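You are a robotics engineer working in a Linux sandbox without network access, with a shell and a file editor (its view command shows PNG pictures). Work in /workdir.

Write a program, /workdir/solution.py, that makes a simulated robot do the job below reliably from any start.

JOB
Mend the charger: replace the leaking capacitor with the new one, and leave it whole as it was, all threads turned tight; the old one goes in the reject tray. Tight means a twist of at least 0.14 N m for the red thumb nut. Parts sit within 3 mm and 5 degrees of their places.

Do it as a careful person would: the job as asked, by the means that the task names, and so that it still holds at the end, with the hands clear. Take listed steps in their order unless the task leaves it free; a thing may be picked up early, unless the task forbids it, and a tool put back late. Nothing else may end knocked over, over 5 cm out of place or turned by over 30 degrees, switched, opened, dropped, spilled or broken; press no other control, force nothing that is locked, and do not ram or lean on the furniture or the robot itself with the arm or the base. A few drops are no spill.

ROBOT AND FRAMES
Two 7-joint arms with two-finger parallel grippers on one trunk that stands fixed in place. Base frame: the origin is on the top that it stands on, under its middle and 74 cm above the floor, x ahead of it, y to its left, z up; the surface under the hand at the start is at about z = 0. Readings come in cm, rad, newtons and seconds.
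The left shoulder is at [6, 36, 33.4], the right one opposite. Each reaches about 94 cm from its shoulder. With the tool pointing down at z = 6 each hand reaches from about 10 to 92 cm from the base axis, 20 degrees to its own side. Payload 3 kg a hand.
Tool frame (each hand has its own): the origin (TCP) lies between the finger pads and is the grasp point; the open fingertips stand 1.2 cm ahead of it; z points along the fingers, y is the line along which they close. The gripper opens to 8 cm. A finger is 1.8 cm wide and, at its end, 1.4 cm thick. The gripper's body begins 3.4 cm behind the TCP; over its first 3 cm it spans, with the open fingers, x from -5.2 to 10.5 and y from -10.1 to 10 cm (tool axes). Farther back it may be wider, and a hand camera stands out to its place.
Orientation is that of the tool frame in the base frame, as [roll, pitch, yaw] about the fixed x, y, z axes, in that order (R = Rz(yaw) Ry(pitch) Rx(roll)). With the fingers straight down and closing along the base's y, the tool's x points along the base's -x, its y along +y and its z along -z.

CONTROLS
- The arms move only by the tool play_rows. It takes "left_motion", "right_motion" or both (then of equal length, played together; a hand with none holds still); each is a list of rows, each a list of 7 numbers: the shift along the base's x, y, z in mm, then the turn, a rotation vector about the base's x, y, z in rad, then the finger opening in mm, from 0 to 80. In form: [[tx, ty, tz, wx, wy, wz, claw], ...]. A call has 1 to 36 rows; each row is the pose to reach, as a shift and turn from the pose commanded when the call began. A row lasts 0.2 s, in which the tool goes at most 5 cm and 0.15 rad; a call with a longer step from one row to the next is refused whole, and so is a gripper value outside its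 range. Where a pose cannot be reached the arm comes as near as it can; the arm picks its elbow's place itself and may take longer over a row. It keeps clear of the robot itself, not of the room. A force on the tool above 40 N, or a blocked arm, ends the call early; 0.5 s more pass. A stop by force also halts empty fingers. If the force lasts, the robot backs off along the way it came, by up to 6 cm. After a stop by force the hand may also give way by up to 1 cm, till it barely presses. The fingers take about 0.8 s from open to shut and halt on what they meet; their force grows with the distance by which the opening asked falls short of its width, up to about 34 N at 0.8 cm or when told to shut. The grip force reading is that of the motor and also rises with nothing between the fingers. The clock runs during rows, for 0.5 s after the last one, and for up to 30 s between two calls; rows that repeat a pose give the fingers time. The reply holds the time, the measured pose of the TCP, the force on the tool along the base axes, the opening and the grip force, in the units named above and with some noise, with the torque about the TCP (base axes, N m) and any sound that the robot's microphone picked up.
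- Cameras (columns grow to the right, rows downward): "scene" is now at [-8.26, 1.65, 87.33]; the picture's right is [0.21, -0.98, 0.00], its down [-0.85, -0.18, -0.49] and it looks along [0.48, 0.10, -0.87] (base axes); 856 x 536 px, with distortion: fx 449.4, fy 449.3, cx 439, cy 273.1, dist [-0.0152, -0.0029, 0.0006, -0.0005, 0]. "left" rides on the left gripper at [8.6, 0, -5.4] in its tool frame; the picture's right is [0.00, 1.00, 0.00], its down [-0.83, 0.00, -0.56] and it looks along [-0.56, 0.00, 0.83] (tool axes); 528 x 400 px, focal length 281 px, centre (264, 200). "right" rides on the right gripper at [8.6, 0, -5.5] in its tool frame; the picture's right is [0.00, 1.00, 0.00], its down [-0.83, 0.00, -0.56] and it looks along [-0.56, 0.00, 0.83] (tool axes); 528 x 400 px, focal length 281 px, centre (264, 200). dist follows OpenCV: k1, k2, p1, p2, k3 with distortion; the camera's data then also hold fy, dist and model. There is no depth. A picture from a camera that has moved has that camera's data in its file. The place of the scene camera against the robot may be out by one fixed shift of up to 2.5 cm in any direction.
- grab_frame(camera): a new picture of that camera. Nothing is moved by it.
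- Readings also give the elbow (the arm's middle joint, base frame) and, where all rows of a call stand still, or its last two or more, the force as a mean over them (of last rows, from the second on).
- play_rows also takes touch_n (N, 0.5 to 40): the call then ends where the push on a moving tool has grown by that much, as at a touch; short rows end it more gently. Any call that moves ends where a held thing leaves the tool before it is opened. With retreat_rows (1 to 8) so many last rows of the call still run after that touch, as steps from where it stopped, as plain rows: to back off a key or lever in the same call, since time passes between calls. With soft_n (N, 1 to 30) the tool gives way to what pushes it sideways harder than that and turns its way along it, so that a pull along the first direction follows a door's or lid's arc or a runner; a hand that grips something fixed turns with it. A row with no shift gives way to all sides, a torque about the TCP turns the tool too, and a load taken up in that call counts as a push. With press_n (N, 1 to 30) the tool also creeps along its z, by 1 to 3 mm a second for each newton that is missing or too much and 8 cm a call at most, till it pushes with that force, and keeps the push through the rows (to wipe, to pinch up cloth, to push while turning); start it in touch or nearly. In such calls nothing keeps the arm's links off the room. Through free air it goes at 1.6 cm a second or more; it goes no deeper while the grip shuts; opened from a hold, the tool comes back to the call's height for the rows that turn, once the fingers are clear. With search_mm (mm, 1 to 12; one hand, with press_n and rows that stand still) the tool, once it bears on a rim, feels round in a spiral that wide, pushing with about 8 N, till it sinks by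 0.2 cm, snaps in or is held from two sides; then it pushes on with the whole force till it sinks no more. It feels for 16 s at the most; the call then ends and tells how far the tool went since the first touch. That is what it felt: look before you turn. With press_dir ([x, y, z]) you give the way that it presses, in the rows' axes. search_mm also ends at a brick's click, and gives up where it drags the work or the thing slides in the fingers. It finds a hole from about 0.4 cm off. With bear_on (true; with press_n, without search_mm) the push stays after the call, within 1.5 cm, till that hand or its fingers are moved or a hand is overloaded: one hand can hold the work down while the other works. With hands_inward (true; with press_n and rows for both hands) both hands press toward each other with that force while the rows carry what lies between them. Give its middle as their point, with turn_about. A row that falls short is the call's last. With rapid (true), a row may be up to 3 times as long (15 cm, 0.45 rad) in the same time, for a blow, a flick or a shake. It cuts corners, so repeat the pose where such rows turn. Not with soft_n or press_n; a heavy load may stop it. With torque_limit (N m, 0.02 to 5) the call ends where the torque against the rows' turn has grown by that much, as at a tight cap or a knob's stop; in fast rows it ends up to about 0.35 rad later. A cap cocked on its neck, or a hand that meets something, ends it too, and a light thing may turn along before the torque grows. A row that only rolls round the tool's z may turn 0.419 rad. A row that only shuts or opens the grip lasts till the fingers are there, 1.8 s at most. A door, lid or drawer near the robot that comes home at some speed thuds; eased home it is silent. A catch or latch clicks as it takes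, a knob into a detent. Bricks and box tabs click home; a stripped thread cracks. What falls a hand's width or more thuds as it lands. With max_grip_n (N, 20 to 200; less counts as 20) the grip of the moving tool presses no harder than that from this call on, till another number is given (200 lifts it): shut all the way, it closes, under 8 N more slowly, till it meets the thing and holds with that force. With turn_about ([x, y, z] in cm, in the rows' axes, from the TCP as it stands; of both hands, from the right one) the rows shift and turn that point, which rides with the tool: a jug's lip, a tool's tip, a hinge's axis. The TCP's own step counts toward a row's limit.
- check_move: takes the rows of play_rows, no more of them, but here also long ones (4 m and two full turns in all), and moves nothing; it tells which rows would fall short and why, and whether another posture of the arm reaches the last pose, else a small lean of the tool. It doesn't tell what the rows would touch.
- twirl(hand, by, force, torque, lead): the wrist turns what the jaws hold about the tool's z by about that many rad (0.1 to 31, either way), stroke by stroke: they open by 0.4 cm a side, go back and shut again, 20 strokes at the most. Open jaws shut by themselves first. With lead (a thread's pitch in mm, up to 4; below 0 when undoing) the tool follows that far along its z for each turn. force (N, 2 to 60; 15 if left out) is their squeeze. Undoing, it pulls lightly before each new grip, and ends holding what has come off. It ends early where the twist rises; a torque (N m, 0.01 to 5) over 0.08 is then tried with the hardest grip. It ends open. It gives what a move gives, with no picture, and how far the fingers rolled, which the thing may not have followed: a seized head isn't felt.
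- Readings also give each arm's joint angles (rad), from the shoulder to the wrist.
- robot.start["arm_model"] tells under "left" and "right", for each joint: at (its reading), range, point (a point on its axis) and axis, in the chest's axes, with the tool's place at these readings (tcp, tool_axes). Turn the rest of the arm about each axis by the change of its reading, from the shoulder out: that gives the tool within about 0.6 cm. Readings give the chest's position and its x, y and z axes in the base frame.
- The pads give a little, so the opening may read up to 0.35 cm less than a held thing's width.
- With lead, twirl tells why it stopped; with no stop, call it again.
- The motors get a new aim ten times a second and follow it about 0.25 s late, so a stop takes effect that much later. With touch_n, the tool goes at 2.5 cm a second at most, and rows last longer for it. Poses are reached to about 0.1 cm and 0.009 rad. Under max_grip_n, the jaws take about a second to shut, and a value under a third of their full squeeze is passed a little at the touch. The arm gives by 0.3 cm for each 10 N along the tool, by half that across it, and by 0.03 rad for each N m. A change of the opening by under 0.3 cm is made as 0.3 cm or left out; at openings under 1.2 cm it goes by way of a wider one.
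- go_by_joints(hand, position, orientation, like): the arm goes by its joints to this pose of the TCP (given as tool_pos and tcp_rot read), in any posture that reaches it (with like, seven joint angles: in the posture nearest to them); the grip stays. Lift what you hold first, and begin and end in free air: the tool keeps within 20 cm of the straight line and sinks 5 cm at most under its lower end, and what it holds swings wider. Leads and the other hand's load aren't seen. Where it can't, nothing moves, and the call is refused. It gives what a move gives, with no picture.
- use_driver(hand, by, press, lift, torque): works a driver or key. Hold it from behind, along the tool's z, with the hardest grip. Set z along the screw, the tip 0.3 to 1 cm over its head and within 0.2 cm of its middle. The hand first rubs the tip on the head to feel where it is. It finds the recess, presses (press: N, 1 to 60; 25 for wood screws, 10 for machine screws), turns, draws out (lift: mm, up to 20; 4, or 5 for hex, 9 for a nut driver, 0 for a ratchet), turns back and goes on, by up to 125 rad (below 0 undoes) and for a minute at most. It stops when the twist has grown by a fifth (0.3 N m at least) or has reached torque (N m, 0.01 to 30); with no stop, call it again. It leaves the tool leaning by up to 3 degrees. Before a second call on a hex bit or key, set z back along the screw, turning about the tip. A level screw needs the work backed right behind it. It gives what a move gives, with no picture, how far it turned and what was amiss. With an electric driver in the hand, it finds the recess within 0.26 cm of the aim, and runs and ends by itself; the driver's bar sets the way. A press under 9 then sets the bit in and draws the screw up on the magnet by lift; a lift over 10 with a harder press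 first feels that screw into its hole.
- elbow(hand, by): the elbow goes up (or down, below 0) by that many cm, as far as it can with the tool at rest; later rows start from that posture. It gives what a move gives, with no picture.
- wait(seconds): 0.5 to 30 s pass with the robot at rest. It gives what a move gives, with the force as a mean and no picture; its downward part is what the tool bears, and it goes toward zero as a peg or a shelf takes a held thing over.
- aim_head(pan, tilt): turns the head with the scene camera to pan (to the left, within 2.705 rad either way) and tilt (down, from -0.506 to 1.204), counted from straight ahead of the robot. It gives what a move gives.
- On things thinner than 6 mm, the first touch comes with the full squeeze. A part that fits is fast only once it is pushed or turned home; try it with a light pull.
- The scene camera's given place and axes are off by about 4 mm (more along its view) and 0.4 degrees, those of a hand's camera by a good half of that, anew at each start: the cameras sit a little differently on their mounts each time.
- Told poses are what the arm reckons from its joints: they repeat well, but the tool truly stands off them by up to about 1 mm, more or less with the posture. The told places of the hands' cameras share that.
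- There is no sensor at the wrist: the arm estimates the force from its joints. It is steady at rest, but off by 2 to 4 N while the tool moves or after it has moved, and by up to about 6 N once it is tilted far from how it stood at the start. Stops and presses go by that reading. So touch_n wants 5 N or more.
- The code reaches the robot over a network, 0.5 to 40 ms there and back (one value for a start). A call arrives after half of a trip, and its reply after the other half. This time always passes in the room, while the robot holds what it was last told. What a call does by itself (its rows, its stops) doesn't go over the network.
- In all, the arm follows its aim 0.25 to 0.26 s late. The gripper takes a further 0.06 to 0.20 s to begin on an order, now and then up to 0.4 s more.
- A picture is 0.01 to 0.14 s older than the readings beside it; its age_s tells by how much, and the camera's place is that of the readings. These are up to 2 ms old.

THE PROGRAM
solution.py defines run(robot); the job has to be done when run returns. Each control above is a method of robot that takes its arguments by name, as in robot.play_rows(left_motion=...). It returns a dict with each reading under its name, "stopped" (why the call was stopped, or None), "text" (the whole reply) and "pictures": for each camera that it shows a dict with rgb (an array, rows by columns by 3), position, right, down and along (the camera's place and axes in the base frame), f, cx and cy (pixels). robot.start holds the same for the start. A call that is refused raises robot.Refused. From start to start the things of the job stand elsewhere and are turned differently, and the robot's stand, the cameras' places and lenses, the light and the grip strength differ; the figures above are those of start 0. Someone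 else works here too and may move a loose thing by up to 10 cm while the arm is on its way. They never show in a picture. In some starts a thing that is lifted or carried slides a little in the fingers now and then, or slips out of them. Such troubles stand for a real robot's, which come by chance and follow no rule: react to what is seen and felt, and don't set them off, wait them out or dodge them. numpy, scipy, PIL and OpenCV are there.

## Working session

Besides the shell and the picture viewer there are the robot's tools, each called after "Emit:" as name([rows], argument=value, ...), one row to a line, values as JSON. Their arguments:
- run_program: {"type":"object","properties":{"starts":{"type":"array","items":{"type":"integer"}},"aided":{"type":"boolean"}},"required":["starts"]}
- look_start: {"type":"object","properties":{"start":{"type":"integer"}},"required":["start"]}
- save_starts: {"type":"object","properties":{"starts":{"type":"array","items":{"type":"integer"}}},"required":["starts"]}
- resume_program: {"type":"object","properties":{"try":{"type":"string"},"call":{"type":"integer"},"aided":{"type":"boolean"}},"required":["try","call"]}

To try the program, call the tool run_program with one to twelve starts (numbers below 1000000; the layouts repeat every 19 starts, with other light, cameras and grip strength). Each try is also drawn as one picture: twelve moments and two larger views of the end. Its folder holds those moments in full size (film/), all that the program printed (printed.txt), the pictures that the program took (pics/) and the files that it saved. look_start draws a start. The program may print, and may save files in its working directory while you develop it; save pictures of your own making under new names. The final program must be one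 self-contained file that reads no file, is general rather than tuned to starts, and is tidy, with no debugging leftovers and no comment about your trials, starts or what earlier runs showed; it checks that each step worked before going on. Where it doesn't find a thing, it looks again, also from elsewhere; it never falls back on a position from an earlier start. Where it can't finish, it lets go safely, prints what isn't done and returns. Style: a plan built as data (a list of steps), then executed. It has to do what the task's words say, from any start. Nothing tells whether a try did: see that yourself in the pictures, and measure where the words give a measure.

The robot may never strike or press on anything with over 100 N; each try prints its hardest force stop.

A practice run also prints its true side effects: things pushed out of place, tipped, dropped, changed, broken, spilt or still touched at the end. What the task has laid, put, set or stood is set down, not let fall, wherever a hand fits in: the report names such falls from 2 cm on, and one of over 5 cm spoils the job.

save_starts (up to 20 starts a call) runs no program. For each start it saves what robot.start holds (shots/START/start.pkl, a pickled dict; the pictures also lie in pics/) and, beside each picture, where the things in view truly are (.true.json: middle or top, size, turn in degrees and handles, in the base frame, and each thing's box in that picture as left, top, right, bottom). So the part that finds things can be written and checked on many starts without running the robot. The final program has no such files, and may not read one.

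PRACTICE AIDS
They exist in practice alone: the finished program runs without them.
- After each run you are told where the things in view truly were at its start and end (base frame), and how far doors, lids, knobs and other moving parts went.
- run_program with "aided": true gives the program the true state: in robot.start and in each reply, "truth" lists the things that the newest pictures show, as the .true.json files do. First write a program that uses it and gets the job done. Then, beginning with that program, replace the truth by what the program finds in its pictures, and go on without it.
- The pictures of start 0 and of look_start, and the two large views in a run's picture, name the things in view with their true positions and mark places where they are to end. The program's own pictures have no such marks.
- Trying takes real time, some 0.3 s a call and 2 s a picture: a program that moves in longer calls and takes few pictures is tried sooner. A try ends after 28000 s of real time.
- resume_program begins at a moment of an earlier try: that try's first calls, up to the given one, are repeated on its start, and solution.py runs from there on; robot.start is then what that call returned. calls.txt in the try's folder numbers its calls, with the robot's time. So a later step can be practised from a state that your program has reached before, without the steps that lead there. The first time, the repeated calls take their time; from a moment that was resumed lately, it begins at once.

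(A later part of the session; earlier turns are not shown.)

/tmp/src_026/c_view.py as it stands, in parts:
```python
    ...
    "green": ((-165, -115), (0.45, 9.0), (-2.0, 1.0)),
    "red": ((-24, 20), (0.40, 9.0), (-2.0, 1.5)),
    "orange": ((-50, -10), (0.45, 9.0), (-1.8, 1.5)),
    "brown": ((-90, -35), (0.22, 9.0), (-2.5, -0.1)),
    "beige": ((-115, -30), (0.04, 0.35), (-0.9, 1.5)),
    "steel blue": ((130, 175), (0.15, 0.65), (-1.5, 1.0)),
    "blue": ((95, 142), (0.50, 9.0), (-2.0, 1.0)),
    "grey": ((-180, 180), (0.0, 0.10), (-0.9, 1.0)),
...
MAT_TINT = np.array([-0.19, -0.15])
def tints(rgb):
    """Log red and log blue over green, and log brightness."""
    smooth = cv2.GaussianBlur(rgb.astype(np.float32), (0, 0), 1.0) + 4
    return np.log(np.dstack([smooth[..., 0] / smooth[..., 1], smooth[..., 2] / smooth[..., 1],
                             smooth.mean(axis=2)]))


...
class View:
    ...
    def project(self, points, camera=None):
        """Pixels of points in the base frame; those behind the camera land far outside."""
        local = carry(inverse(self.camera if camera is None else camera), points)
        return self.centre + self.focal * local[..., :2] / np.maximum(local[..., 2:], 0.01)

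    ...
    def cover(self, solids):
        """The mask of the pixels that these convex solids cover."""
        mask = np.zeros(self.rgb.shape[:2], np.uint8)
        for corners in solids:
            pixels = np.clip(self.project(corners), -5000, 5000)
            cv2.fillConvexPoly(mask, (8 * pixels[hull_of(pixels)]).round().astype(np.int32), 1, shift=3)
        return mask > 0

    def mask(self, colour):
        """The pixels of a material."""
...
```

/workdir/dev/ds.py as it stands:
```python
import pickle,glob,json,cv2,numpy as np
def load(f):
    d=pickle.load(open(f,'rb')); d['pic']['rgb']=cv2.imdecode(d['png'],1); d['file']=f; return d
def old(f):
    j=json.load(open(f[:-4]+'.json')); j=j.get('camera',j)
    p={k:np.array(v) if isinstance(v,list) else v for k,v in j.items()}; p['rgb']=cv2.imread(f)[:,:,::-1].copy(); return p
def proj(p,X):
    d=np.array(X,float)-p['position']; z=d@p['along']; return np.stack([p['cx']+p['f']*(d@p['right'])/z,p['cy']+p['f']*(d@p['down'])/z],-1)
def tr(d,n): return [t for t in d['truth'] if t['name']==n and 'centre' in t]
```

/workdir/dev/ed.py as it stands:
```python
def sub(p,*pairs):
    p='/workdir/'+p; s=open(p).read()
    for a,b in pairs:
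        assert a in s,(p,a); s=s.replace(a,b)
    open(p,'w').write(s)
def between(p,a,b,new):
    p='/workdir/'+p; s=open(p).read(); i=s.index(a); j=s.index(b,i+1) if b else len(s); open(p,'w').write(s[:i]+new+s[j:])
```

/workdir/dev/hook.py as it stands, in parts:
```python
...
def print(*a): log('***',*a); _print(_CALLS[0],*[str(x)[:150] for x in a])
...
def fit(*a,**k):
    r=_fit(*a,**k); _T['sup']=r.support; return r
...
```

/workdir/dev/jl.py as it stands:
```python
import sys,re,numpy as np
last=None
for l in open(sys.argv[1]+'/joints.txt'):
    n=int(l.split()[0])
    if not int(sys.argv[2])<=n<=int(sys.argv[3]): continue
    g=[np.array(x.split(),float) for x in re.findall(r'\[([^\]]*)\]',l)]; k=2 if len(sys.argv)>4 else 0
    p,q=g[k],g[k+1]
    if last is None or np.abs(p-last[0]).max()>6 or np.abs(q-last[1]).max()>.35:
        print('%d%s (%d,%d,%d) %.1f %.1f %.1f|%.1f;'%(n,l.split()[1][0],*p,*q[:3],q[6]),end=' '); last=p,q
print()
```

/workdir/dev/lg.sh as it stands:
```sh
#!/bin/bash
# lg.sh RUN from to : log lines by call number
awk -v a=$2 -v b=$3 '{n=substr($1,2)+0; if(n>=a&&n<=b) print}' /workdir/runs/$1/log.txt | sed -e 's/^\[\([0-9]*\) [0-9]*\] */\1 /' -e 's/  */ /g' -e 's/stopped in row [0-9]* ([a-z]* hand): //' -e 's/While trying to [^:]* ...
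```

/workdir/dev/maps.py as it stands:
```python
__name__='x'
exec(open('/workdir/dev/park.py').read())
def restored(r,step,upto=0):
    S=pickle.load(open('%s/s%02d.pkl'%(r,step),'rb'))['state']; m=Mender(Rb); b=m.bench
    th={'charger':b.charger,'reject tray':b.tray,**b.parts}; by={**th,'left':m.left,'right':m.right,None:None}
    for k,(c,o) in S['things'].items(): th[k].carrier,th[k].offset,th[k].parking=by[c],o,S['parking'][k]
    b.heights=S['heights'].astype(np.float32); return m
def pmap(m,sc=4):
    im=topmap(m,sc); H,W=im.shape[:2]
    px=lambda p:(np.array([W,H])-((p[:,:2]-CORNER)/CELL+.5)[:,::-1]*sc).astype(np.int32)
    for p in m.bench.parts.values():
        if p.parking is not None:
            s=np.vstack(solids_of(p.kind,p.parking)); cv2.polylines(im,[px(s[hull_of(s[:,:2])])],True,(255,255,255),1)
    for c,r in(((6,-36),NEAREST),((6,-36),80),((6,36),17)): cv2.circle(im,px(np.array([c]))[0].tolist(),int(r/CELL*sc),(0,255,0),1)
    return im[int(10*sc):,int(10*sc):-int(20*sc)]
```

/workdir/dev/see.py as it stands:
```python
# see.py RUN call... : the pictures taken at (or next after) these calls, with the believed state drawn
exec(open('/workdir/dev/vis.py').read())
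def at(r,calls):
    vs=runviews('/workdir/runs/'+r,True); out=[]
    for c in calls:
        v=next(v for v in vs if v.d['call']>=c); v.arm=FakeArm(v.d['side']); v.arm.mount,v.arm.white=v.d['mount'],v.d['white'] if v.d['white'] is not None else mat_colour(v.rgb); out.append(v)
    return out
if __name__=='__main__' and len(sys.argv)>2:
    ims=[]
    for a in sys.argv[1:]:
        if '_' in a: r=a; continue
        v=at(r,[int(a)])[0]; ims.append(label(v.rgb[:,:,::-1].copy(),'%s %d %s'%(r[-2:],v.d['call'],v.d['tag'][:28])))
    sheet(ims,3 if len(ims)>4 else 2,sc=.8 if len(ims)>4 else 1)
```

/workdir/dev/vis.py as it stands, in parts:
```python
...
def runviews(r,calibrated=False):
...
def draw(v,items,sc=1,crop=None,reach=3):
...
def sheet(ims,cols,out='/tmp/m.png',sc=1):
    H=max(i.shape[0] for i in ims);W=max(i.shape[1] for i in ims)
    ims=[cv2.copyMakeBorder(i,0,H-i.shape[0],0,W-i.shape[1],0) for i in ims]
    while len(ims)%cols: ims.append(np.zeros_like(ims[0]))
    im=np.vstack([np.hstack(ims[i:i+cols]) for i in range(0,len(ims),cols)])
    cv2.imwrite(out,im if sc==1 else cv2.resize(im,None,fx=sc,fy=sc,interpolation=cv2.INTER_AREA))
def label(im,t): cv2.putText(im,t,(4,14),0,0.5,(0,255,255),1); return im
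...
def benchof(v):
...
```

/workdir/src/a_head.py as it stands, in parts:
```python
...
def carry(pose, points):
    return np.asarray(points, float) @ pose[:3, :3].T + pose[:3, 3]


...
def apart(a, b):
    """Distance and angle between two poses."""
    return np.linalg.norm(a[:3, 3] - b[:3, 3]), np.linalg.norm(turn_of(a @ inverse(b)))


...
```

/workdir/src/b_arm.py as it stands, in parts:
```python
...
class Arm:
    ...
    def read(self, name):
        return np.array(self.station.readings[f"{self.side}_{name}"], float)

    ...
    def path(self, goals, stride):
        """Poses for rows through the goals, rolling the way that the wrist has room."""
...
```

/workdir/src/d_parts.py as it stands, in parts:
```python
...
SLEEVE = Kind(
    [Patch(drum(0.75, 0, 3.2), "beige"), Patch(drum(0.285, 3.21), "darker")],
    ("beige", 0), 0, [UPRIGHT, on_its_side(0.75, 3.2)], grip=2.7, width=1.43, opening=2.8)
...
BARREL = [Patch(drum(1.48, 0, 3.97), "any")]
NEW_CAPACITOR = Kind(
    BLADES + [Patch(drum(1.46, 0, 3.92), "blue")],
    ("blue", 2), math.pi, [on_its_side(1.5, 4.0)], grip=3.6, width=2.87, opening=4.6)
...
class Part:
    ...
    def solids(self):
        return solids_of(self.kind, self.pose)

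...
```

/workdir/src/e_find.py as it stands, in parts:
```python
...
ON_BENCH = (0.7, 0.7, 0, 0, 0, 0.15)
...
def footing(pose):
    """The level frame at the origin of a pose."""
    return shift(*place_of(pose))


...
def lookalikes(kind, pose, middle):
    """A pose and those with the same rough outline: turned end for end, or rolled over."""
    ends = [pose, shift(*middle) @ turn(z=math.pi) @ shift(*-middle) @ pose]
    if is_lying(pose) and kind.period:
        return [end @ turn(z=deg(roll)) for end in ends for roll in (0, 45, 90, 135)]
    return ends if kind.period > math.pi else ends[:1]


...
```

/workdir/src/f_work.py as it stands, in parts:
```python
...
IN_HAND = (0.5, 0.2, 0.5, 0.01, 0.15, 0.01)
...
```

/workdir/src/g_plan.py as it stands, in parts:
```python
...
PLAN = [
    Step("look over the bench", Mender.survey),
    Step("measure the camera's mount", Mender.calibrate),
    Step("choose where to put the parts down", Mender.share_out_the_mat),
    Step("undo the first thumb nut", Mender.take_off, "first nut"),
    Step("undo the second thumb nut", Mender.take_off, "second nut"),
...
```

Emit:
resume_program(try="runs/033_start35", call=80, aided=true)

```text
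start 35: the program ran to its end; ended at 284 s after 42 calls; force stops 0; side effects: power nut is still touched; picture: runs/034_start35/film.png
truly, at the start (base frame, cm): regulator board middle [22.8, 20.0, 7.9], turned -90.0 degrees; slotted guard middle [22.8, 20.0, 9.5], turned -90.0 degrees; new capacitor middle [11.3, 17.3, 1.5], turned -106.0 degrees; red thumb nut middle [22.8, 25.8, 10.9], turned -90.0 degrees; red thumb nut middle [22.8, 14.2, 10.9], turned -90.0 degrees; reject tray top [27.9, -0.5, 0.4], turned 86.0 degrees; charger leaflet middle [46.4, 26.0, 13.3], turned -87.0 degrees; charger middle [26.0, 20.0, 5.6], turned -90.0 degrees; reject tray middle [27.9, -0.5, 1.4], turned -94.0 degrees
truly, at the end (base frame, cm): regulator board middle [22.7, 20.0, 7.9], turned -90.0 degrees; spacer sleeve middle [22.7, 14.2, 8.5], turned -90.0 degrees; slotted guard middle [22.7, 20.0, 9.5], turned -90.0 degrees; new capacitor middle [11.3, 17.3, 1.5], turned -106.0 degrees; red thumb nut middle [22.8, 25.8, 10.9], turned -90.0 degrees; red thumb nut middle [22.7, 14.2, 12.0], turned 28.0 degrees; charger middle [25.9, 20.0, 5.6], turned -90.0 degrees; capacitor holder middle [13.9, 6.1, 0.6], turned -91.0 degrees; reject tray middle [27.9, -0.5, 1.4], turned -94.0 degrees; charger leaflet middle [46.4, 26.0, 13.3], turned -87.0 degrees; yellow plug middle [22.6, -18.4, 0.7], turned -20.0 degrees; black plug middle [18.7, -19.2, 0.7], turned -20.0 degrees; red plug middle [26.3, -21.2, 0.7], turned -20.0 degrees; white plug middle [15.0, -20.4, 0.7], turned -20.0 degrees
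0.5:-0.20/28,11.4/1.99/F2 ; 0.3:-0.12/28,11.4/2.10/F1 ; 0.1:-0.05/28,11.4/2.07/F1 ; -0.2:-0.08/28,11.4/1.99/F1 ; -0.4:-0.07/28,11.4/2.10/F1 ; -0.6:0.17/28,11.4/2.10/F2 ; -0.8:-0.04/27,11.4/1.99/F2 ; -1.1:-0.28/28,11.4/2.07/F-1 ; -1.3:0.00/28,11.4/2.10/F-0 ; -1.5:0.13/24,11.4/1.99/F2 ; -1.7:-0.24/28,11.4/2.07/F2 ; -1.9:-0.07/28,11.4/2.10/F2 ; -2.2:0.04/24,11.4/1.99/F4 ; -2.4:-0.17/28,11.4/2.04/F2 ; -2.6:-0.07/28,11.4/2.10/F-1 ; -2.9:0.04/28,11.4/2.02/F0 
z12.30/28,11.5/F0 ; z12.43/28,11.6/F-1 ; z12.55/28,11.7/F-2 ; z12.67/28,11.8/F-1 ; z12.82/28,12.0/F-0
```

```bash
cd /workdir; for s in 20 26 27 28; do echo == $s; grep -m1 "old capa" runs/033_start$s/log.txt | cut -c1-100; grep -A9 "STEP 10" runs/033_start$s/log.txt | grep -v "find charger\|STEP\|confirm\|elbow" | cut -c1-130 | head -5; done; python3 dev/jl.py runs/033_start26 195 420;  python3 dev/jl.py runs/033_start27 195 260
```

```text
== 20
[35 58] {'old capa': False, 'new capa': (21, -12, 0), 'board': False, 'first sl': (25, -4, 90), 'sec
[205 593]    find new capacitor [12.2   9.21  1.5 ] yaw155.0 tilt90.0 err[-0.1  -0.09  0.  ] true 173.0/90
[206 593]    choose_grasp right False [12.34  9.22  1.7 ] yaw158 cost0.0
[212 603]    take hold[-1.8   0.    0.21] rot[ 0.1 90.3  0.1] gap2.86
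[213 604] *** While trying to plug in the new capacitor: there is no room for the new capacitor.
[216 617] *** While trying to plug in the new capacitor: there is no room for the new capacitor.
== 26
[44 70] {'old capa': False, 'new capa': (28, -9, 0), 'board': (39, 34, 120), 'first sl': (25, -13, 9
[212 608]    find new capacitor [18.23  9.53  1.5 ] yaw60.8 tilt90.0 err[-0.17 -0.27  0.  ] true 77.0/90
[213 608]    choose_grasp right False [18.26  9.44  1.7 ] yaw77 cost0.0
[220 617]    take hold[-1.75  0.    0.19] rot[-0.2 89.8 -0.2] gap2.85
[416 619] *** While trying to plug in the new capacitor: there is no room for the new capacitor.
[1066 651] *** While trying to plug in the new capacitor: there is no room for the new capacitor.
== 27
[35 58] {'old capa': False, 'new capa': (26, -7, 0), 'board': False, 'first sl': (31, -12, 120), 'se
[205 624]    find new capacitor [11.87 14.12  1.5 ] yaw-153.6 tilt90.0 err[0.17 0.22 0.  ] true -145.0/90
[206 624]    choose_grasp right False [10.89 13.42  1.7 ] yaw34 cost0.0
[212 633]    take hold[0.7 0.  0.2] rot[ 127.2   -0.1 -127.2] gap2.85
[214 635] *** While trying to plug in the new capacitor: there is no room for the new capacitor.
[258 654] *** While trying to plug in the new capacitor: there is no room for the new capacitor.
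== 28
[52 58] {'old capa': False, 'new capa': (31, -3, 0), 'board': (19, -1, 90), 'first sl': (28, -7, 90)
[223 591]    find new capacitor [20.27 21.18  1.5 ] yaw66.4 tilt90.0 err[ 0.07 -0.22  0.  ] true 86.0/90
[224 591]    choose_grasp right False [20.28 21.02  1.7 ] yaw86 cost0.0
[232 600]    take hold[-1.77  0.    0.19] rot[-0.  90.2 -0. ] gap2.85
[233 602] *** While trying to plug in the new capacitor: there is no room for the new capacitor.
[236 631] *** While trying to plug in the new capacitor: there is no room for the new capacitor.
196p (40,-5,18) 0.2 -0.0 0.6|-0.8; 199p (40,-3,9) 0.2 0.3 0.5|-1.2; 205p (40,-5,18) 0.1 -0.0 0.6|-0.8; 208p (36,10,18) 0.3 0.3 0.7|-0.4; 211p (18,12,18) 0.5 0.1 0.8|-0.1; 215p (18,9,6) 0.7 0.4 0.5|0.4; 221p (18,9,18) 0.5 0.0 0.8|-0.0; 418p (36,10,18) 0.3 0.3 0.7|-0.4; 
195p (33,3,5) 0.5 0.5 0.4|0.7; 198p (33,2,18) 0.4 -0.0 0.6|-0.6; 201p (31,15,18) 0.6 0.3 0.6|-0.3; 204p (12,17,18) 0.8 0.2 0.7|0.0; 208p (11,13,6) 1.0 0.4 0.4|1.2; 213p (11,13,18) 0.8 0.1 0.6|1.0; 216p (31,15,18) 0.6 0.3 0.6|-0.3; 
```

```bash
cd /workdir && cat dev/park.py | head -40; cat > /tmp/a.py <<'EOF'
exec(open('/workdir/dev/maps.py').read())
ims=[label(pmap(restored('runs/033_start%d'%s,10),3),str(s)) for s in (20,26,27,28,32,22)]
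sheet(ims,3)
EOF
python3 /tmp/a.py
```

```text
exec(open('/workdir/dev/vis.py').read())
import time
S=pickle.load(open('/workdir/runs/019_start2/s00.pkl','rb'))
class Rb:
    start={'arm_model':S['arm_model'],'chest position':[0,0,33.4],'left_finger_gap':8,'right_finger_gap':8}
def mender(r,n=11):
    vs=runviews(r)[:n]; m=Mender(Rb); b=m.bench; [b.note(v) for v in vs]
    for t in (b.charger,b.tray,b.parts['new capacitor']):
        for v in vs:
            if t.offset is None: t.offset=b.recognise(t,v)
    return m,vs
def topmap(m,sc=3):
    h=m.bench.relief(); im=cv2.applyColorMap((np.minimum(h,12)*21).astype(np.uint8),cv2.COLORMAP_JET)
    return cv2.resize(im[::-1,::-1],None,fx=sc,fy=sc,interpolation=cv2.INTER_NEAREST)
if __name__=='__main__':
  ims=[]
  for r in sorted(glob.glob('runs/018*'))+sorted(glob.glob('runs/019*')):
    m,vs=mender(r); b=m.bench; out=[]
    t0=time.time(); m.right.can_reach=lambda t:True; m.share_out_the_mat()
    for n,p in b.parts.items():
        if n=='old capacitor': continue
        out.append('NONE '+n if p.parking is None else '%s%d,%d,%d'%(n[0],*place_of(p.parking)[:2].round(),round(math.degrees(yaw_of(p.parking)))))
        if p.parking is not None and n!='new capacitor': p.carrier,p.offset=None,p.parking
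    print(r,out,'%.1fs'%(time.time()-t0)); ims.append(label(topmap(m,sc=2),r))
  sheet(ims,4)
```

View /tmp/m.png

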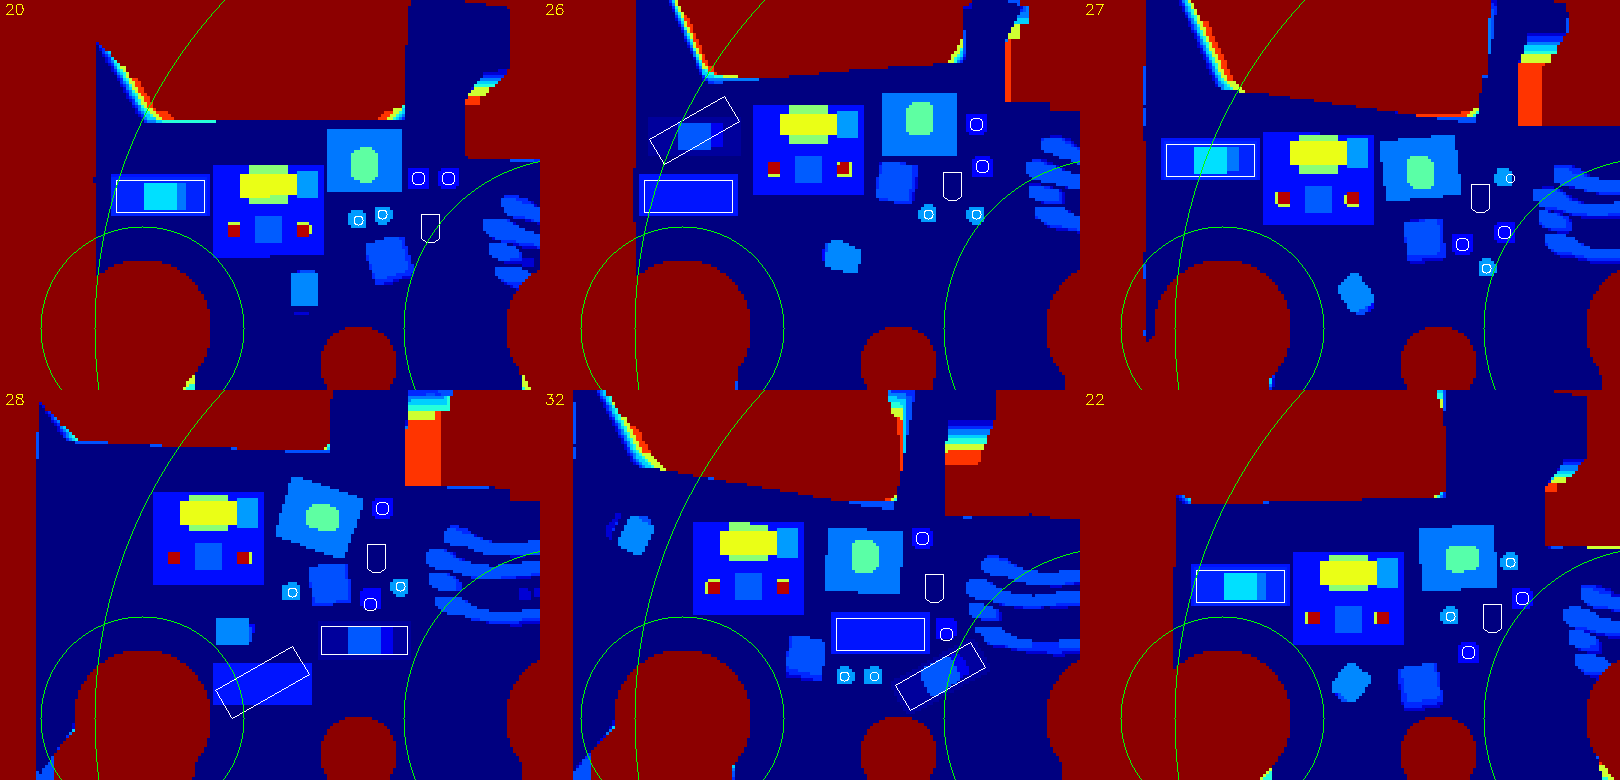

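```bash
cd /workdir && dev/lg.sh 033_start22 200 228 130; dev/lg.sh 033_start23 240 345 130 | grep -v "charger\|elbow"; cat > /tmp/a.py <<'EOF'
__name__='x'; exec(open('/workdir/dev/see.py').read())
ims=[]
for r,cs in (('033_start22',(205,216,227)),('033_start23',(272,293,314))):
    for v in at(r,cs):
        b=benchof(v); p=b.parts['new capacitor']
        f=fit(p.kind.patches,p.pose,[v],ON_BENCH,footing(p.pose),reaches=(20,10,5,2)); print(v.d['call'],v.d['side'],'%.2f'%f.support,np.round(apart(f.pose,p.pose),2))
        ims.append(draw(v,[(p.kind.patches,p.pose)],2,crop=(420,340)))
sheet(ims,3)
EOF
python3 /tmp/a.py
```

```text
201 play_rows z4.57 F [3.6, 0.1, 0.6] gap 2.88 TOUCH 
204 elbow z7.33 F [2.2, -0.3, -2.6] gap 4.56 right hand OOR: row 1 
206 STEP 10 plug in the new capacitor j [ 0.3 -0.2 0.6 -0.8]
209 find charger [25.96 15.16 5.6 ] yaw90.0 err[ 0.06 0.16 -0. ] true -90.0/0
212 find new capacitor [11.82 14.61 1.5 ] yaw148.9 tilt90.0 err[-0.28 0.31 0. ] true -30.0/90
213 choose_grasp right False [11.86 14.53 1.7 ] yaw134 cost0.0
216 *** the new capacitor is not where it was.
220 find charger [25.93 15.17 5.6 ] yaw90.1 err[ 0.03 0.17 -0. ] true -90.0/0
223 find new capacitor [11.87 14.57 1.5 ] yaw-120.8 tilt90.0 err[-0.23 0.27 0. ] true -30.0/90
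224 choose_grasp right False [11.89 14.49 1.7 ] yaw134 cost0.0
227 *** the new capacitor is not where it was.
241 take hold[0.05 0. 3.64] rot[ 0.4 -0.1 0. ] gap2.86
242 play_rows z7.53 F [-0.4, -0.9, -1.9] gap 2.86 heard: pop 
247 find reject tray [29.12 -1.82 1.4 ] yaw74.2 err[-0.08 0.08 -0. ] true -106.0/0
250 confirm reject tray d[0.03 0.01 0. ] dyaw0.3 s0.74
252 play_rows z4.58 F [0.0, 0.7, 1.4] gap 2.86 TOUCH 
257 STEP 10 plug in the new capacitor j [ 0.4 -0.2 0.6 -0.8]
263 find new capacitor [14.91 -2.16 1.5 ] yaw-73.8 tilt90.0 err[-0.29 -0.06 0. ] true 16.0/90
269 choose_grasp left True [15.93 -1.8 1.7 ] yaw-164 cost0.0
272 *** the new capacitor is not where it was.
284 find new capacitor [14.98 -2.12 1.5 ] yaw-73.4 tilt90.0 err[-0.22 -0.02 -0. ] true 16.0/90
290 choose_grasp left True [15.96 -1.76 1.7 ] yaw-163 cost0.0
293 *** the new capacitor is not where it was.
305 find new capacitor [14.96 -2.13 1.5 ] yaw-3.5 tilt90.0 err[-0.24 -0.03 0. ] true 16.0/90
311 choose_grasp left True [15.95 -1.77 1.7 ] yaw-163 cost0.0
314 *** the new capacitor is not where it was.
326 find new capacitor [14.96 -2.15 1.5 ] yaw-3.7 tilt90.0 err[-0.24 -0.05 0. ] true 16.0/90
332 choose_grasp left True [15.95 -1.79 1.7 ] yaw-163 cost0.0
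335 confirm new capacitor d[ 0.14 -0.26 0. ] dyaw-0.8 s0.47
338 take hold[0.71 0. 0.21] rot[-127.3 -0. 127.3] gap2.86
341 gauge_blades left hold[0.7 0.13 0.23] spin-178.7 [38.11 -1.05 28.67] yaw91.9 tilt45.3 err[ 0.21 -0.25 0.27] true 91.0/45
206 right 0.67 [0.1  0.07]
216 right 0.34 [0.06 0.01]
227 right 0.30 [0.08 0.07]
272 left 0.28 [0.26 0.04]
293 left 0.18 [0.36 0.1 ]
314 left 0.22 [0.46 0.16]
```

View /tmp/m.png

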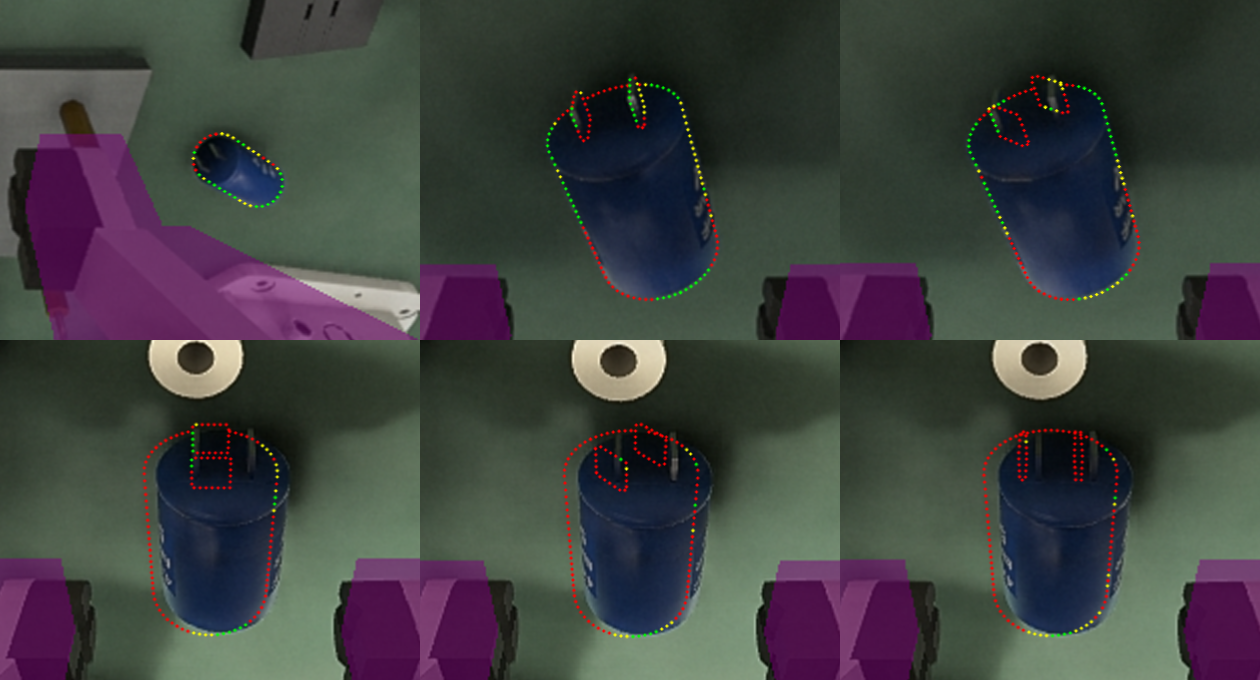

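```bash
cd /workdir && cat > /tmp/a.py <<'EOF'
__name__='x'; exec(open('/workdir/dev/vis.py').read())
import collections
acc=collections.defaultdict(list)
def hsl(v):
    t=tints(v.rgb)-v.arm.white; r,b=t[...,0]+MAT_TINT[0],t[...,1]+MAT_TINT[1]
    return np.dstack([np.degrees(np.arctan2(b,r)),np.hypot(r,b),t[...,2]])
for r in sorted(glob.glob('runs/033*')):
    for v in runviews(r,True):
        tag=v.d['tag'].split('/')[0]
        if tag not in('pick_up','gauge') or v.d['step']>17: continue
        b=benchof(v); p=b.parts[PLAN[v.d['step']].part]
        if 'slide_home' in v.d['tag'] and p.kind is SLEEVE: tag='seat'
        m=v.cover([p.solids[p.kind.mark[1]]])&~v.hidden
        m=cv2.erode(m.view(np.uint8),np.ones((7,7),np.uint8))>0
        if m.sum()<50: continue
        acc[p.kind.mark[0],tag].append((hsl(v)[m][::7],v.mask(p.kind.mark[0])[m].mean()))
for k,a in sorted(acc.items()):
    x=np.vstack([q[0] for q in a]); sh=np.array([q[1] for q in a])
    print(k,len(a),'share',np.sort(sh)[[0,1,2,len(sh)//2]] if len(sh)>3 else sh,'hue',np.percentile(x[:,0],[3,15,50,85,97]).round(),'sat',np.percentile(x[:,1],[3,15,50,85,97]),'lig',np.percentile(x[:,2],[3,15,50,97]))
EOF
python3 /tmp/a.py; cat runs/033*/log.txt | grep -o "confirm [a-z]* *[a-z]* d.* s[0-9.]*$" | awk '{k=($3~/^d\[/)?$2:$3; a[k]=a[k]" "substr($NF,2)} END{for(k in a) print k,a[k]}' | while read k v; do echo $k $(echo $v | tr ' ' '\n' | sort | head -6) n=$(echo $v|wc -w); done
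```

```text
('beige', 'gauge') 46 share [0.56 0.56 0.59 0.87] hue [-101.  -90.  -79.  -70.  -65.] sat [0.13 0.16 0.18 0.21 0.26] lig [-1.45 -0.84 -0.31  0.15]
('beige', 'pick_up') 5 share [0.77 0.92 0.97 0.97] hue [-95. -91. -76. -70. -67.] sat [0.11 0.12 0.17 0.2  0.22] lig [-1.04 -0.73 -0.28  0.3 ]
('beige', 'seat') 20 share [0.27 0.27 0.3  0.47] hue [-99. -89. -78. -72. -67.] sat [0.14 0.18 0.21 0.24 0.28] lig [-1.66 -1.3  -0.95 -0.49]
('blue', 'gauge') 15 share [0.48 0.51 0.51 0.58] hue [-87. -65. 122. 132. 139.] sat [0.04 0.11 0.55 0.69 0.84] lig [-1.41 -1.21 -0.93 -0.08]
('blue', 'pick_up') 22 share [0.56 0.57 0.61 0.71] hue [-135.  116.  126.  136.  147.] sat [0.21 0.39 0.61 0.78 0.87] lig [-1.63 -1.16 -0.76 -0.18]
('green', 'gauge') 21 share [0.44 0.46 0.47 0.48] hue [-149. -147. -127.  -31.   -6.] sat [0.06 0.14 1.   1.4  1.51] lig [-2.98 -2.38 -1.32 -0.15]
('green', 'pick_up') 5 share [0.44 0.49 0.5  0.5 ] hue [-147. -145. -135.  -51.   -6.] sat [0.04 0.09 0.75 1.22 1.36] lig [-2.91 -2.19 -1.05  0.14]
('red', 'gauge') 24 share [0.76 0.79 0.8  0.94] hue [-31. -15. -10.  -7.  -4.] sat [0.25 0.69 0.84 1.09 1.25] lig [-2.11 -1.36 -1.04 -0.61]
('red', 'pick_up') 1 share [0.97] hue [-15. -12. -10.  -8.  -4.] sat [0.98 1.1  1.15 1.18 1.27] lig [-1.51 -1.34 -0.88 -0.78]
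('steel blue', 'gauge') 12 share [0.7  0.8  0.82 0.86] hue [-150.  148.  153.  159.  166.] sat [0.06 0.24 0.36 0.44 0.5 ] lig [-1.61 -1.34 -0.93 -0.09]
guard 0.85 0.87 0.93 0.96 0.97 0.97 n=6
nut 0.93 n=1
board 0.82 0.82 0.83 0.87 0.88 n=5
capacitor 0.36 0.37 0.42 0.42 0.43 0.45 n=13
charger 0.46 0.50 0.53 0.53 0.55 0.55 n=113
sleeve 0.84 0.88 0.96 0.97 1.00 n=5
tray 0.44 0.52 0.63 0.63 0.69 0.70 n=11
```

```bash
cd /workdir && cat > dev/ev.py <<'EOF'
# supports of hover / gauge fits over the saved pictures
__name__='x'; exec(open('/workdir/dev/vis.py').read())
import collections
acc=collections.defaultdict(list)
for r in sorted(glob.glob('runs/%s*'%sys.argv[1])):
    for v in runviews(r,True):
        tag=v.d['tag'].split('/')[0]
        if tag not in('pick_up','gauge') or v.d['step']>17: continue
        b=benchof(v); p=b.parts[PLAN[v.d['step']].part]
        if 'slide_home' in v.d['tag'] and p.kind is SLEEVE: tag='seat'
        if tag=='pick_up':
            fs=[fit(p.kind.patches,q,[v],ON_BENCH,footing(p.pose),reaches=(20,10,5,2)) for q in lookalikes(p.kind,p.pose,p.middle)]
            f=max(fs,key=lambda f:f.merit)
            if len(fs)==8: print('%s/%d:%.2f|%.2f'%(r[-2:],v.d['call'],max(f.support for f in fs[:4]),max(f.support for f in fs[4:])),end=' ')
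        else: f=fit(BARREL if p.kind is NEW_CAPACITOR else p.kind.patches,p.pose,[v],IN_HAND,v.tool,reaches=(14,8,4,2))
        acc[p.kind.mark[0],tag].append(f.support)
print()
for k,a in sorted(acc.items()): print(k,len(a),np.sort(a)[:6],'%.2f'%np.median(a))
EOF
python3 dev/ev.py 033; python3 - <<'EOF'
import sys; sys.path.insert(0,'/workdir/dev')
from ed import *
sub('src/c_view.py',('"blue": ((95, 142), (0.50, 9.0), (-2.0, 1.0))','"blue": ((95, 148), (0.28, 9.0), (-2.4, 1.0))'),('(0.04, 0.35), (-0.9, 1.5))','(0.05, 0.35), (-1.8, 1.5))'),('"red": ((-24, 20), (0.40, 9.0), (-2.0, 1.5))','"red": ((-24, 20), (0.40, 9.0), (-2.5, 1.5))'),('(0.15, 0.65), (-1.5, 1.0))','(0.15, 0.65), (-2.0, 1.0))'))
EOF
python3 dev/ev.py 033
```

```text
19/208:0.58|0.45 19/233:0.38|0.27 19/254:0.38|0.33 20/209:0.44|0.34 22/216:0.34|0.40 22/227:0.34|0.38 22/238:0.34|0.36 22/249:0.32|0.45 23/272:0.49|0.41 23/293:0.52|0.42 23/314:0.24|0.41 23/335:0.47|0.41 24/216:0.48|0.32 24/237:0.42|0.34 26/216:0.65|0.47 27/209:0.45|0.26 28/227:0.63|0.47 29/215:0.49|0.35 29/241:0.48|0.40 32/232:0.59|0.42 35/286:0.45|0.34 35/310:0.42|0.29 
('beige', 'gauge') 46 [0.32 0.33 0.34 0.56 0.58 0.59] 0.73
('beige', 'pick_up') 5 [0.84 0.88 0.96 0.97 1.  ] 0.96
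('beige', 'seat') 20 [0.11 0.12 0.14 0.14 0.15 0.16] 0.19
('blue', 'gauge') 15 [0.61 0.77 0.79 0.82 0.82 0.84] 0.85
('blue', 'pick_up') 22 [0.34 0.38 0.38 0.38 0.4  0.41] 0.45
('green', 'gauge') 21 [0.63 0.63 0.64 0.67 0.68 0.7 ] 0.74
('green', 'pick_up') 5 [0.82 0.82 0.83 0.87 0.88] 0.83
('red', 'gauge') 24 [0.82 0.83 0.83 0.84 0.85 0.85] 0.87
('red', 'pick_up') 1 [0.93] 0.93
('steel blue', 'gauge') 12 [0.84 0.93 0.94 0.94 0.94 0.94] 0.95
19/208:0.87|0.64 19/233:0.55|0.52 19/254:0.55|0.31 20/209:0.82|0.60 22/216:0.53|0.64 22/227:0.54|0.67 22/238:0.54|0.59 22/249:0.60|0.68 23/272:0.67|0.61 23/293:0.67|0.65 23/314:0.68|0.62 23/335:0.66|0.62 24/216:0.62|0.57 24/237:0.64|0.59 26/216:0.83|0.61 27/209:0.71|0.59 28/227:0.81|0.61 29/215:0.81|0.60 29/241:0.62|0.67 32/232:0.75|0.52 35/286:0.61|0.62 35/310:0.57|0.60 
('beige', 'gauge') 46 [0.22 0.23 0.27 0.5  0.53 0.56] 0.71
('beige', 'pick_up') 5 [0.84 0.86 0.97 1.   1.  ] 0.97
('beige', 'seat') 20 [0.28 0.32 0.32 0.37 0.37 0.38] 0.40
('blue', 'gauge') 15 [0.61 0.77 0.79 0.82 0.82 0.84] 0.85
('blue', 'pick_up') 22 [0.54 0.55 0.55 0.57 0.6  0.61] 0.66
('green', 'gauge') 21 [0.63 0.63 0.64 0.67 0.68 0.7 ] 0.74
('green', 'pick_up') 5 [0.82 0.82 0.83 0.87 0.88] 0.83
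('red', 'gauge') 24 [0.82 0.84 0.85 0.85 0.87 0.88] 0.89
('red', 'pick_up') 1 [0.93] 0.93
('steel blue', 'gauge') 12 [0.89 0.89 0.93 0.94 0.95 0.95] 0.95
```

```bash
cd /workdir && for s in 19 23 24 29 35; do echo == $s; awk '/STEP 10/{p=1} p' runs/033_start$s/log.txt | grep -v "elbow\|choose\|confirm\|STEP\|find [nbs]\|\*\*\*" | sed -e 's/^\[\([0-9]*\) [0-9]*\] */\1 /' -e 's/  */ /g' -e 's/stopped in row [0-9]* ([a-z]* hand): //' -e 's/ \[[^]]*\] yaw/ yaw/' -e 's/tilt0.0 //' -e 's/the right tool went since the first touch/went/' -e 's/it sank and bears.*/SANK/' | grep -v "take hold\|TOUCH" | awk '/gauge_blades left/{p=1} p' | cut -c1-135 | head -13; done
```

```text
== 19
260 gauge_blades left hold[0.89 0.08 0.11] spin166.5 yaw70.7 tilt45.7 err[ 0.02 -0.01 0.3 ] true 71.0/45
270 gauge_blades right hold[-0.06 -0.08 3.68] spin-32.9 yaw71.9 tilt45.4 err[0.03 0.03 0.31] true 72.0/45
277 gauge hold[-0.16 0.03 3.66] rot[ 0.9 -2.2 -32.9] s0.87 yaw89.8 tilt2.9 err[-0.03 0.22 -0.13] true 90.0/1
281 gauge hold[-0.15 0.01 3.57] rot[ 1.5 -4.4 -32.9] s0.93 yaw89.7 tilt2.1 err[-0.01 0.15 -0.03] true 90.0/3
281 slide_home new capacitor left 0.49 F[-0.7 0.7 0.8]
282 play_rows z6.06 F [1.0, 1.1, 0.7] gap 2.88 went: [-0.03, -0.2, -0.43] | heard: snap | SANK
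283 gauge hold[-0.3 -0.05 3.53] rot[ 2.4 -7.4 -32.8] s0.92 yaw90.4 tilt5.4 err[ 0.01 0.1 -0.04] true 90.0/1
288 find charger yaw89.9 err[-0.01 0.18 0. ] true -90.0/0
303 gauge hold[0.01 0.03 1.79] rot[-0.1 0.2 0. ] s0.83 yaw90.0 tilt0.1 err[ 0.01 0.16 -0.03] true -90.0/0
310 gauge hold[0. 0.01 1.8 ] rot[ 0. 0.2 -0. ] s0.80 yaw89.5 tilt0.4 err[-0.06 0.17 -0. ] true -90.0/0
310 slide_home board left -0.00 F[-2.5 -1.1 9.6]
315 find charger yaw89.5 err[0.05 0.19 0. ] true -90.0/0
330 gauge hold[-0.05 0.04 2.81] rot[ 0.3 -0.4 -0. ] s0.59 yaw89.3 tilt0.4 err[-0.02 0.14 -0.01] true -91.0/1
== 23
341 gauge_blades left hold[0.7 0.13 0.23] spin-178.7 yaw91.9 tilt45.3 err[ 0.21 -0.25 0.27] true 91.0/45
349 gauge_blades right hold[-0.09 -0.08 3.68] spin-154.6 yaw-96.3 tilt45.6 err[ 0.16 -0.17 0.35] true 91.0/45
356 gauge hold[-0.04 0.05 3.77] rot[-0.3 -1.7 25.4] s0.84 yaw89.5 tilt1.3 err[ 0.03 0.12 -0.13] true 95.0/1
360 gauge hold[-0.08 0.07 3.71] rot[-0.6 -2.9 25.4] s0.92 yaw90.0 tilt1.2 err[-0.07 0.07 -0.09] true 95.0/2
360 slide_home new capacitor left 0.74 F[-0.2 0.1 -1.3]
361 play_rows z6.56 F [-1.6, 0.3, -1.8] gap 2.86 went: [0.52, 0.17, -0.35] | SANK
362 play_rows z6.23 F [0.5, -0.3, -0.5] gap 2.86 went: [-0.18, 0.11, -0.3] | SANK
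363 gauge hold[0.03 0.07 3.67] rot[-0.2 -1.4 25.4] s0.84 yaw84.7 tilt2.8 err[-0.07 0.13 -0.1 ] true 92.0/7
368 find charger yaw89.9 err[-0.19 0.1 -0. ] true -90.0/0
383 gauge hold[-0.05 0.04 1.77] rot[-0. 0.1 -0.1] s0.75 yaw89.8 tilt0.1 err[-0.06 0.03 -0.01] true -90.0/0
387 gauge hold[-0.02 0.04 1.78] rot[-0. 0.1 -0.1] s0.72 yaw89.8 tilt0.3 err[-0.11 0.03 -0.04] true -90.0/0
387 slide_home board left 0.17 F[ 0.1 -0.3 -0.7]
393 find charger yaw90.2 err[-0.19 0.1 -0. ] true -90.0/0
== 24
243 gauge_blades left hold[0.63 0.11 0.29] spin-176.5 yaw95.2 tilt44.9 err[ 0.06 -0.23 0.08] true 93.0/45
253 gauge_blades right hold[-0.06 -0.11 3.73] spin33.7 yaw95.1 tilt44.4 err[ 0.11 -0.14 0.02] true 93.0/45
260 gauge hold[-0.21 -0.12 3.56] rot[-1.8 -2.6 33.7] s0.87 yaw90.6 tilt3.2 err[ 0.11 -0.02 -0.16] true 89.0/1
264 gauge hold[-0.28 -0.12 3.53] rot[-2.4 -4.5 33.6] s0.90 yaw90.5 tilt2.1 err[ 0.12 -0. -0.13] true 89.0/2
264 slide_home new capacitor left 0.40 F[2. 0. 0.4]
265 play_rows z6.04 F [1.3, -1.2, 1.2] gap 2.88 went: [0.26, 0.0, -0.34] | SANK
266 play_rows z6.02 F [1.2, -1.0, 0.1] gap 2.88 went: [-0.16, -0.33, -0.03] | heard: snap | SANK
267 gauge hold[-0.4 -0.12 3.49] rot[-2.6 -5.7 33.6] s0.77 yaw90.0 tilt4.5 err[ 0.16 -0. -0.13] true 90.0/4
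272 find charger yaw90.4 err[ 0.07 -0.02 -0. ] true -90.0/0
286 gauge hold[-0. -0.09 1.79] rot[ 0.1 0.3 -0. ] s0.76 yaw90.5 tilt0.5 err[ 0.07 -0. -0.07] true -90.0/0
292 gauge hold[-0. -0.12 1.76] rot[ 0.2 0.2 -0. ] s0.74 yaw90.5 tilt0.2 err[0.16 0.01 0.03] true -90.0/0
292 slide_home board left 0.03 F[ 1.6 -0.5 1.2]
297 find charger yaw90.3 err[ 0.16 -0.03 -0. ] true -90.0/0
== 29
247 gauge_blades left hold[ 0.73 -0.12 0.17] spin167.9 yaw73.2 tilt45.7 err[-0.16 -0.14 0.25] true 75.0/46
255 gauge_blades right hold[-0.07 0.05 3.66] spin-31.0 yaw74.9 tilt45.3 err[-0.14 -0.08 0.34] true 75.0/45
262 gauge hold[-0.26 0.08 3.75] rot[ 0.6 -2.8 -31. ] s0.84 yaw90.4 tilt3.0 err[-0.22 0.12 -0.07] true 91.0/0
266 gauge hold[-0.28 0.05 3.69] rot[ 0.9 -4. -31. ] s0.87 yaw90.6 tilt1.0 err[-0.11 0.17 -0.05] true 91.0/3
266 slide_home new capacitor left 0.49 F[-1. 1.4 0.6]
267 play_rows z6.20 F [1.4, 0.6, 1.4] gap 2.88 went: [-0.12, -0.19, -0.45] | heard: snap | SANK
268 gauge hold[-0.38 0.05 3.67] rot[ 1. -5.1 -31. ] s0.89 yaw90.5 tilt3.5 err[-0.18 0.17 -0.05] true 90.0/3
273 find charger yaw90.5 err[-0.19 0.17 0. ] true -90.0/0
286 gauge hold[0.09 0.1 1.73] rot[-0.1 -0. 0.4] s0.71 yaw90.9 tilt0.3 err[-0.16 0.12 0.04] true -90.0/0
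293 gauge hold[0.08 0.11 1.71] rot[-0.1 -0.1 0.3] s0.69 yaw90.4 err[-0.11 0.08 0.02] true -90.0/0
293 slide_home board left 0.02 F[0.1 0.4 0.9]
298 find charger yaw90.5 err[-0.22 0.16 0. ] true -90.0/0
312 gauge hold[0.04 0.1 2.71] rot[ 0.1 -0.3 -0. ] s0.68 yaw90.5 tilt0.2 err[-0.15 0.05 0.04] true -89.0/0
== 35
316 gauge_blades left hold[0.73 0.08 0.25] spin10.3 yaw-75.3 tilt45.8 err[ 0.12 -0.22 0.13] true 104.0/45
326 gauge_blades right hold[ 0.01 -0.04 3.61] spin-143.0 yaw-72.8 tilt45.7 err[ 0.13 -0.09 0.23] true 104.0/46
333 gauge hold[0.02 0.02 3.64] rot[ 0.7 0.3 37. ] s0.79 yaw90.9 tilt0.3 err[ 0.01 0.06 -0.13] true 89.0/1
337 gauge hold[-0.04 0.01 3.62] rot[ 0.3 -1.2 37.1] s0.82 yaw90.7 tilt1.7 err[ 0.1 0.01 -0.08] true 88.0/1
337 slide_home new capacitor left 0.55 F[0.4 1.4 2.6]
338 play_rows z6.04 F [-0.9, 2.8, 1.9] gap 2.88 went: [0.04, 0.02, -0.54] | heard: snap | stops so far: 1, the hardest at 40 N | SANK
339 gauge hold[0.02 0.01 3.61] rot[ 0.2 -1.5 37. ] s0.79 yaw90.7 tilt1.9 err[-0. -0.01 -0.15] true 88.0/1
344 find charger yaw90.7 err[-0.11 0.03 0. ] true -90.0/0
359 gauge hold[0.04 0.04 1.76] rot[-0.1 -0. 0.1] s0.64 yaw90.5 tilt0.3 err[-0.08 -0.03 -0.03] true -90.0/0
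364 gauge hold[0.01 0.05 1.74] rot[-0. 0.1 0.1] s0.63 yaw91.0 err[-0.06 -0.07 -0.03] true -89.0/0
364 slide_home board left -0.03 F[0.3 0.9 4. ]
369 find charger yaw90.9 err[-0.08 0. 0. ] true -90.0/0
384 gauge hold[0.1 0.02 2.88] rot[-0.2 0.2 0. ] s0.73 yaw90.7 tilt0.5 err[ 0.02 -0.07 -0.1 ] true -60.0/0
```

```bash
cd /workdir; cat > /tmp/a.py <<'EOF'
__name__='x'; exec(open('/workdir/dev/see.py').read())
ims=[]
for r,cs in (('033_start23',(341,349)),('033_start24',(243,253)),('033_start35',(316,326)),('033_start19',(260,270))):
    for v in at(r,cs):
        c=v.project(carry(v.tool,[1.0,0,0.5 if v.gap<3.5 else 1.5]))-[0,0]
        im=cv2.getRectSubPix(v.rgb[:,:,::-1].copy(),(130,130),(264.,float(c[1])))
        ims.append(label(cv2.resize(im,None,fx=2.4,fy=2.4,interpolation=cv2.INTER_CUBIC),'%s %d'%(r[-2:],v.d['call'])))
sheet(ims,4)
EOF
python3 /tmp/a.py
```

```text
(no output)
```

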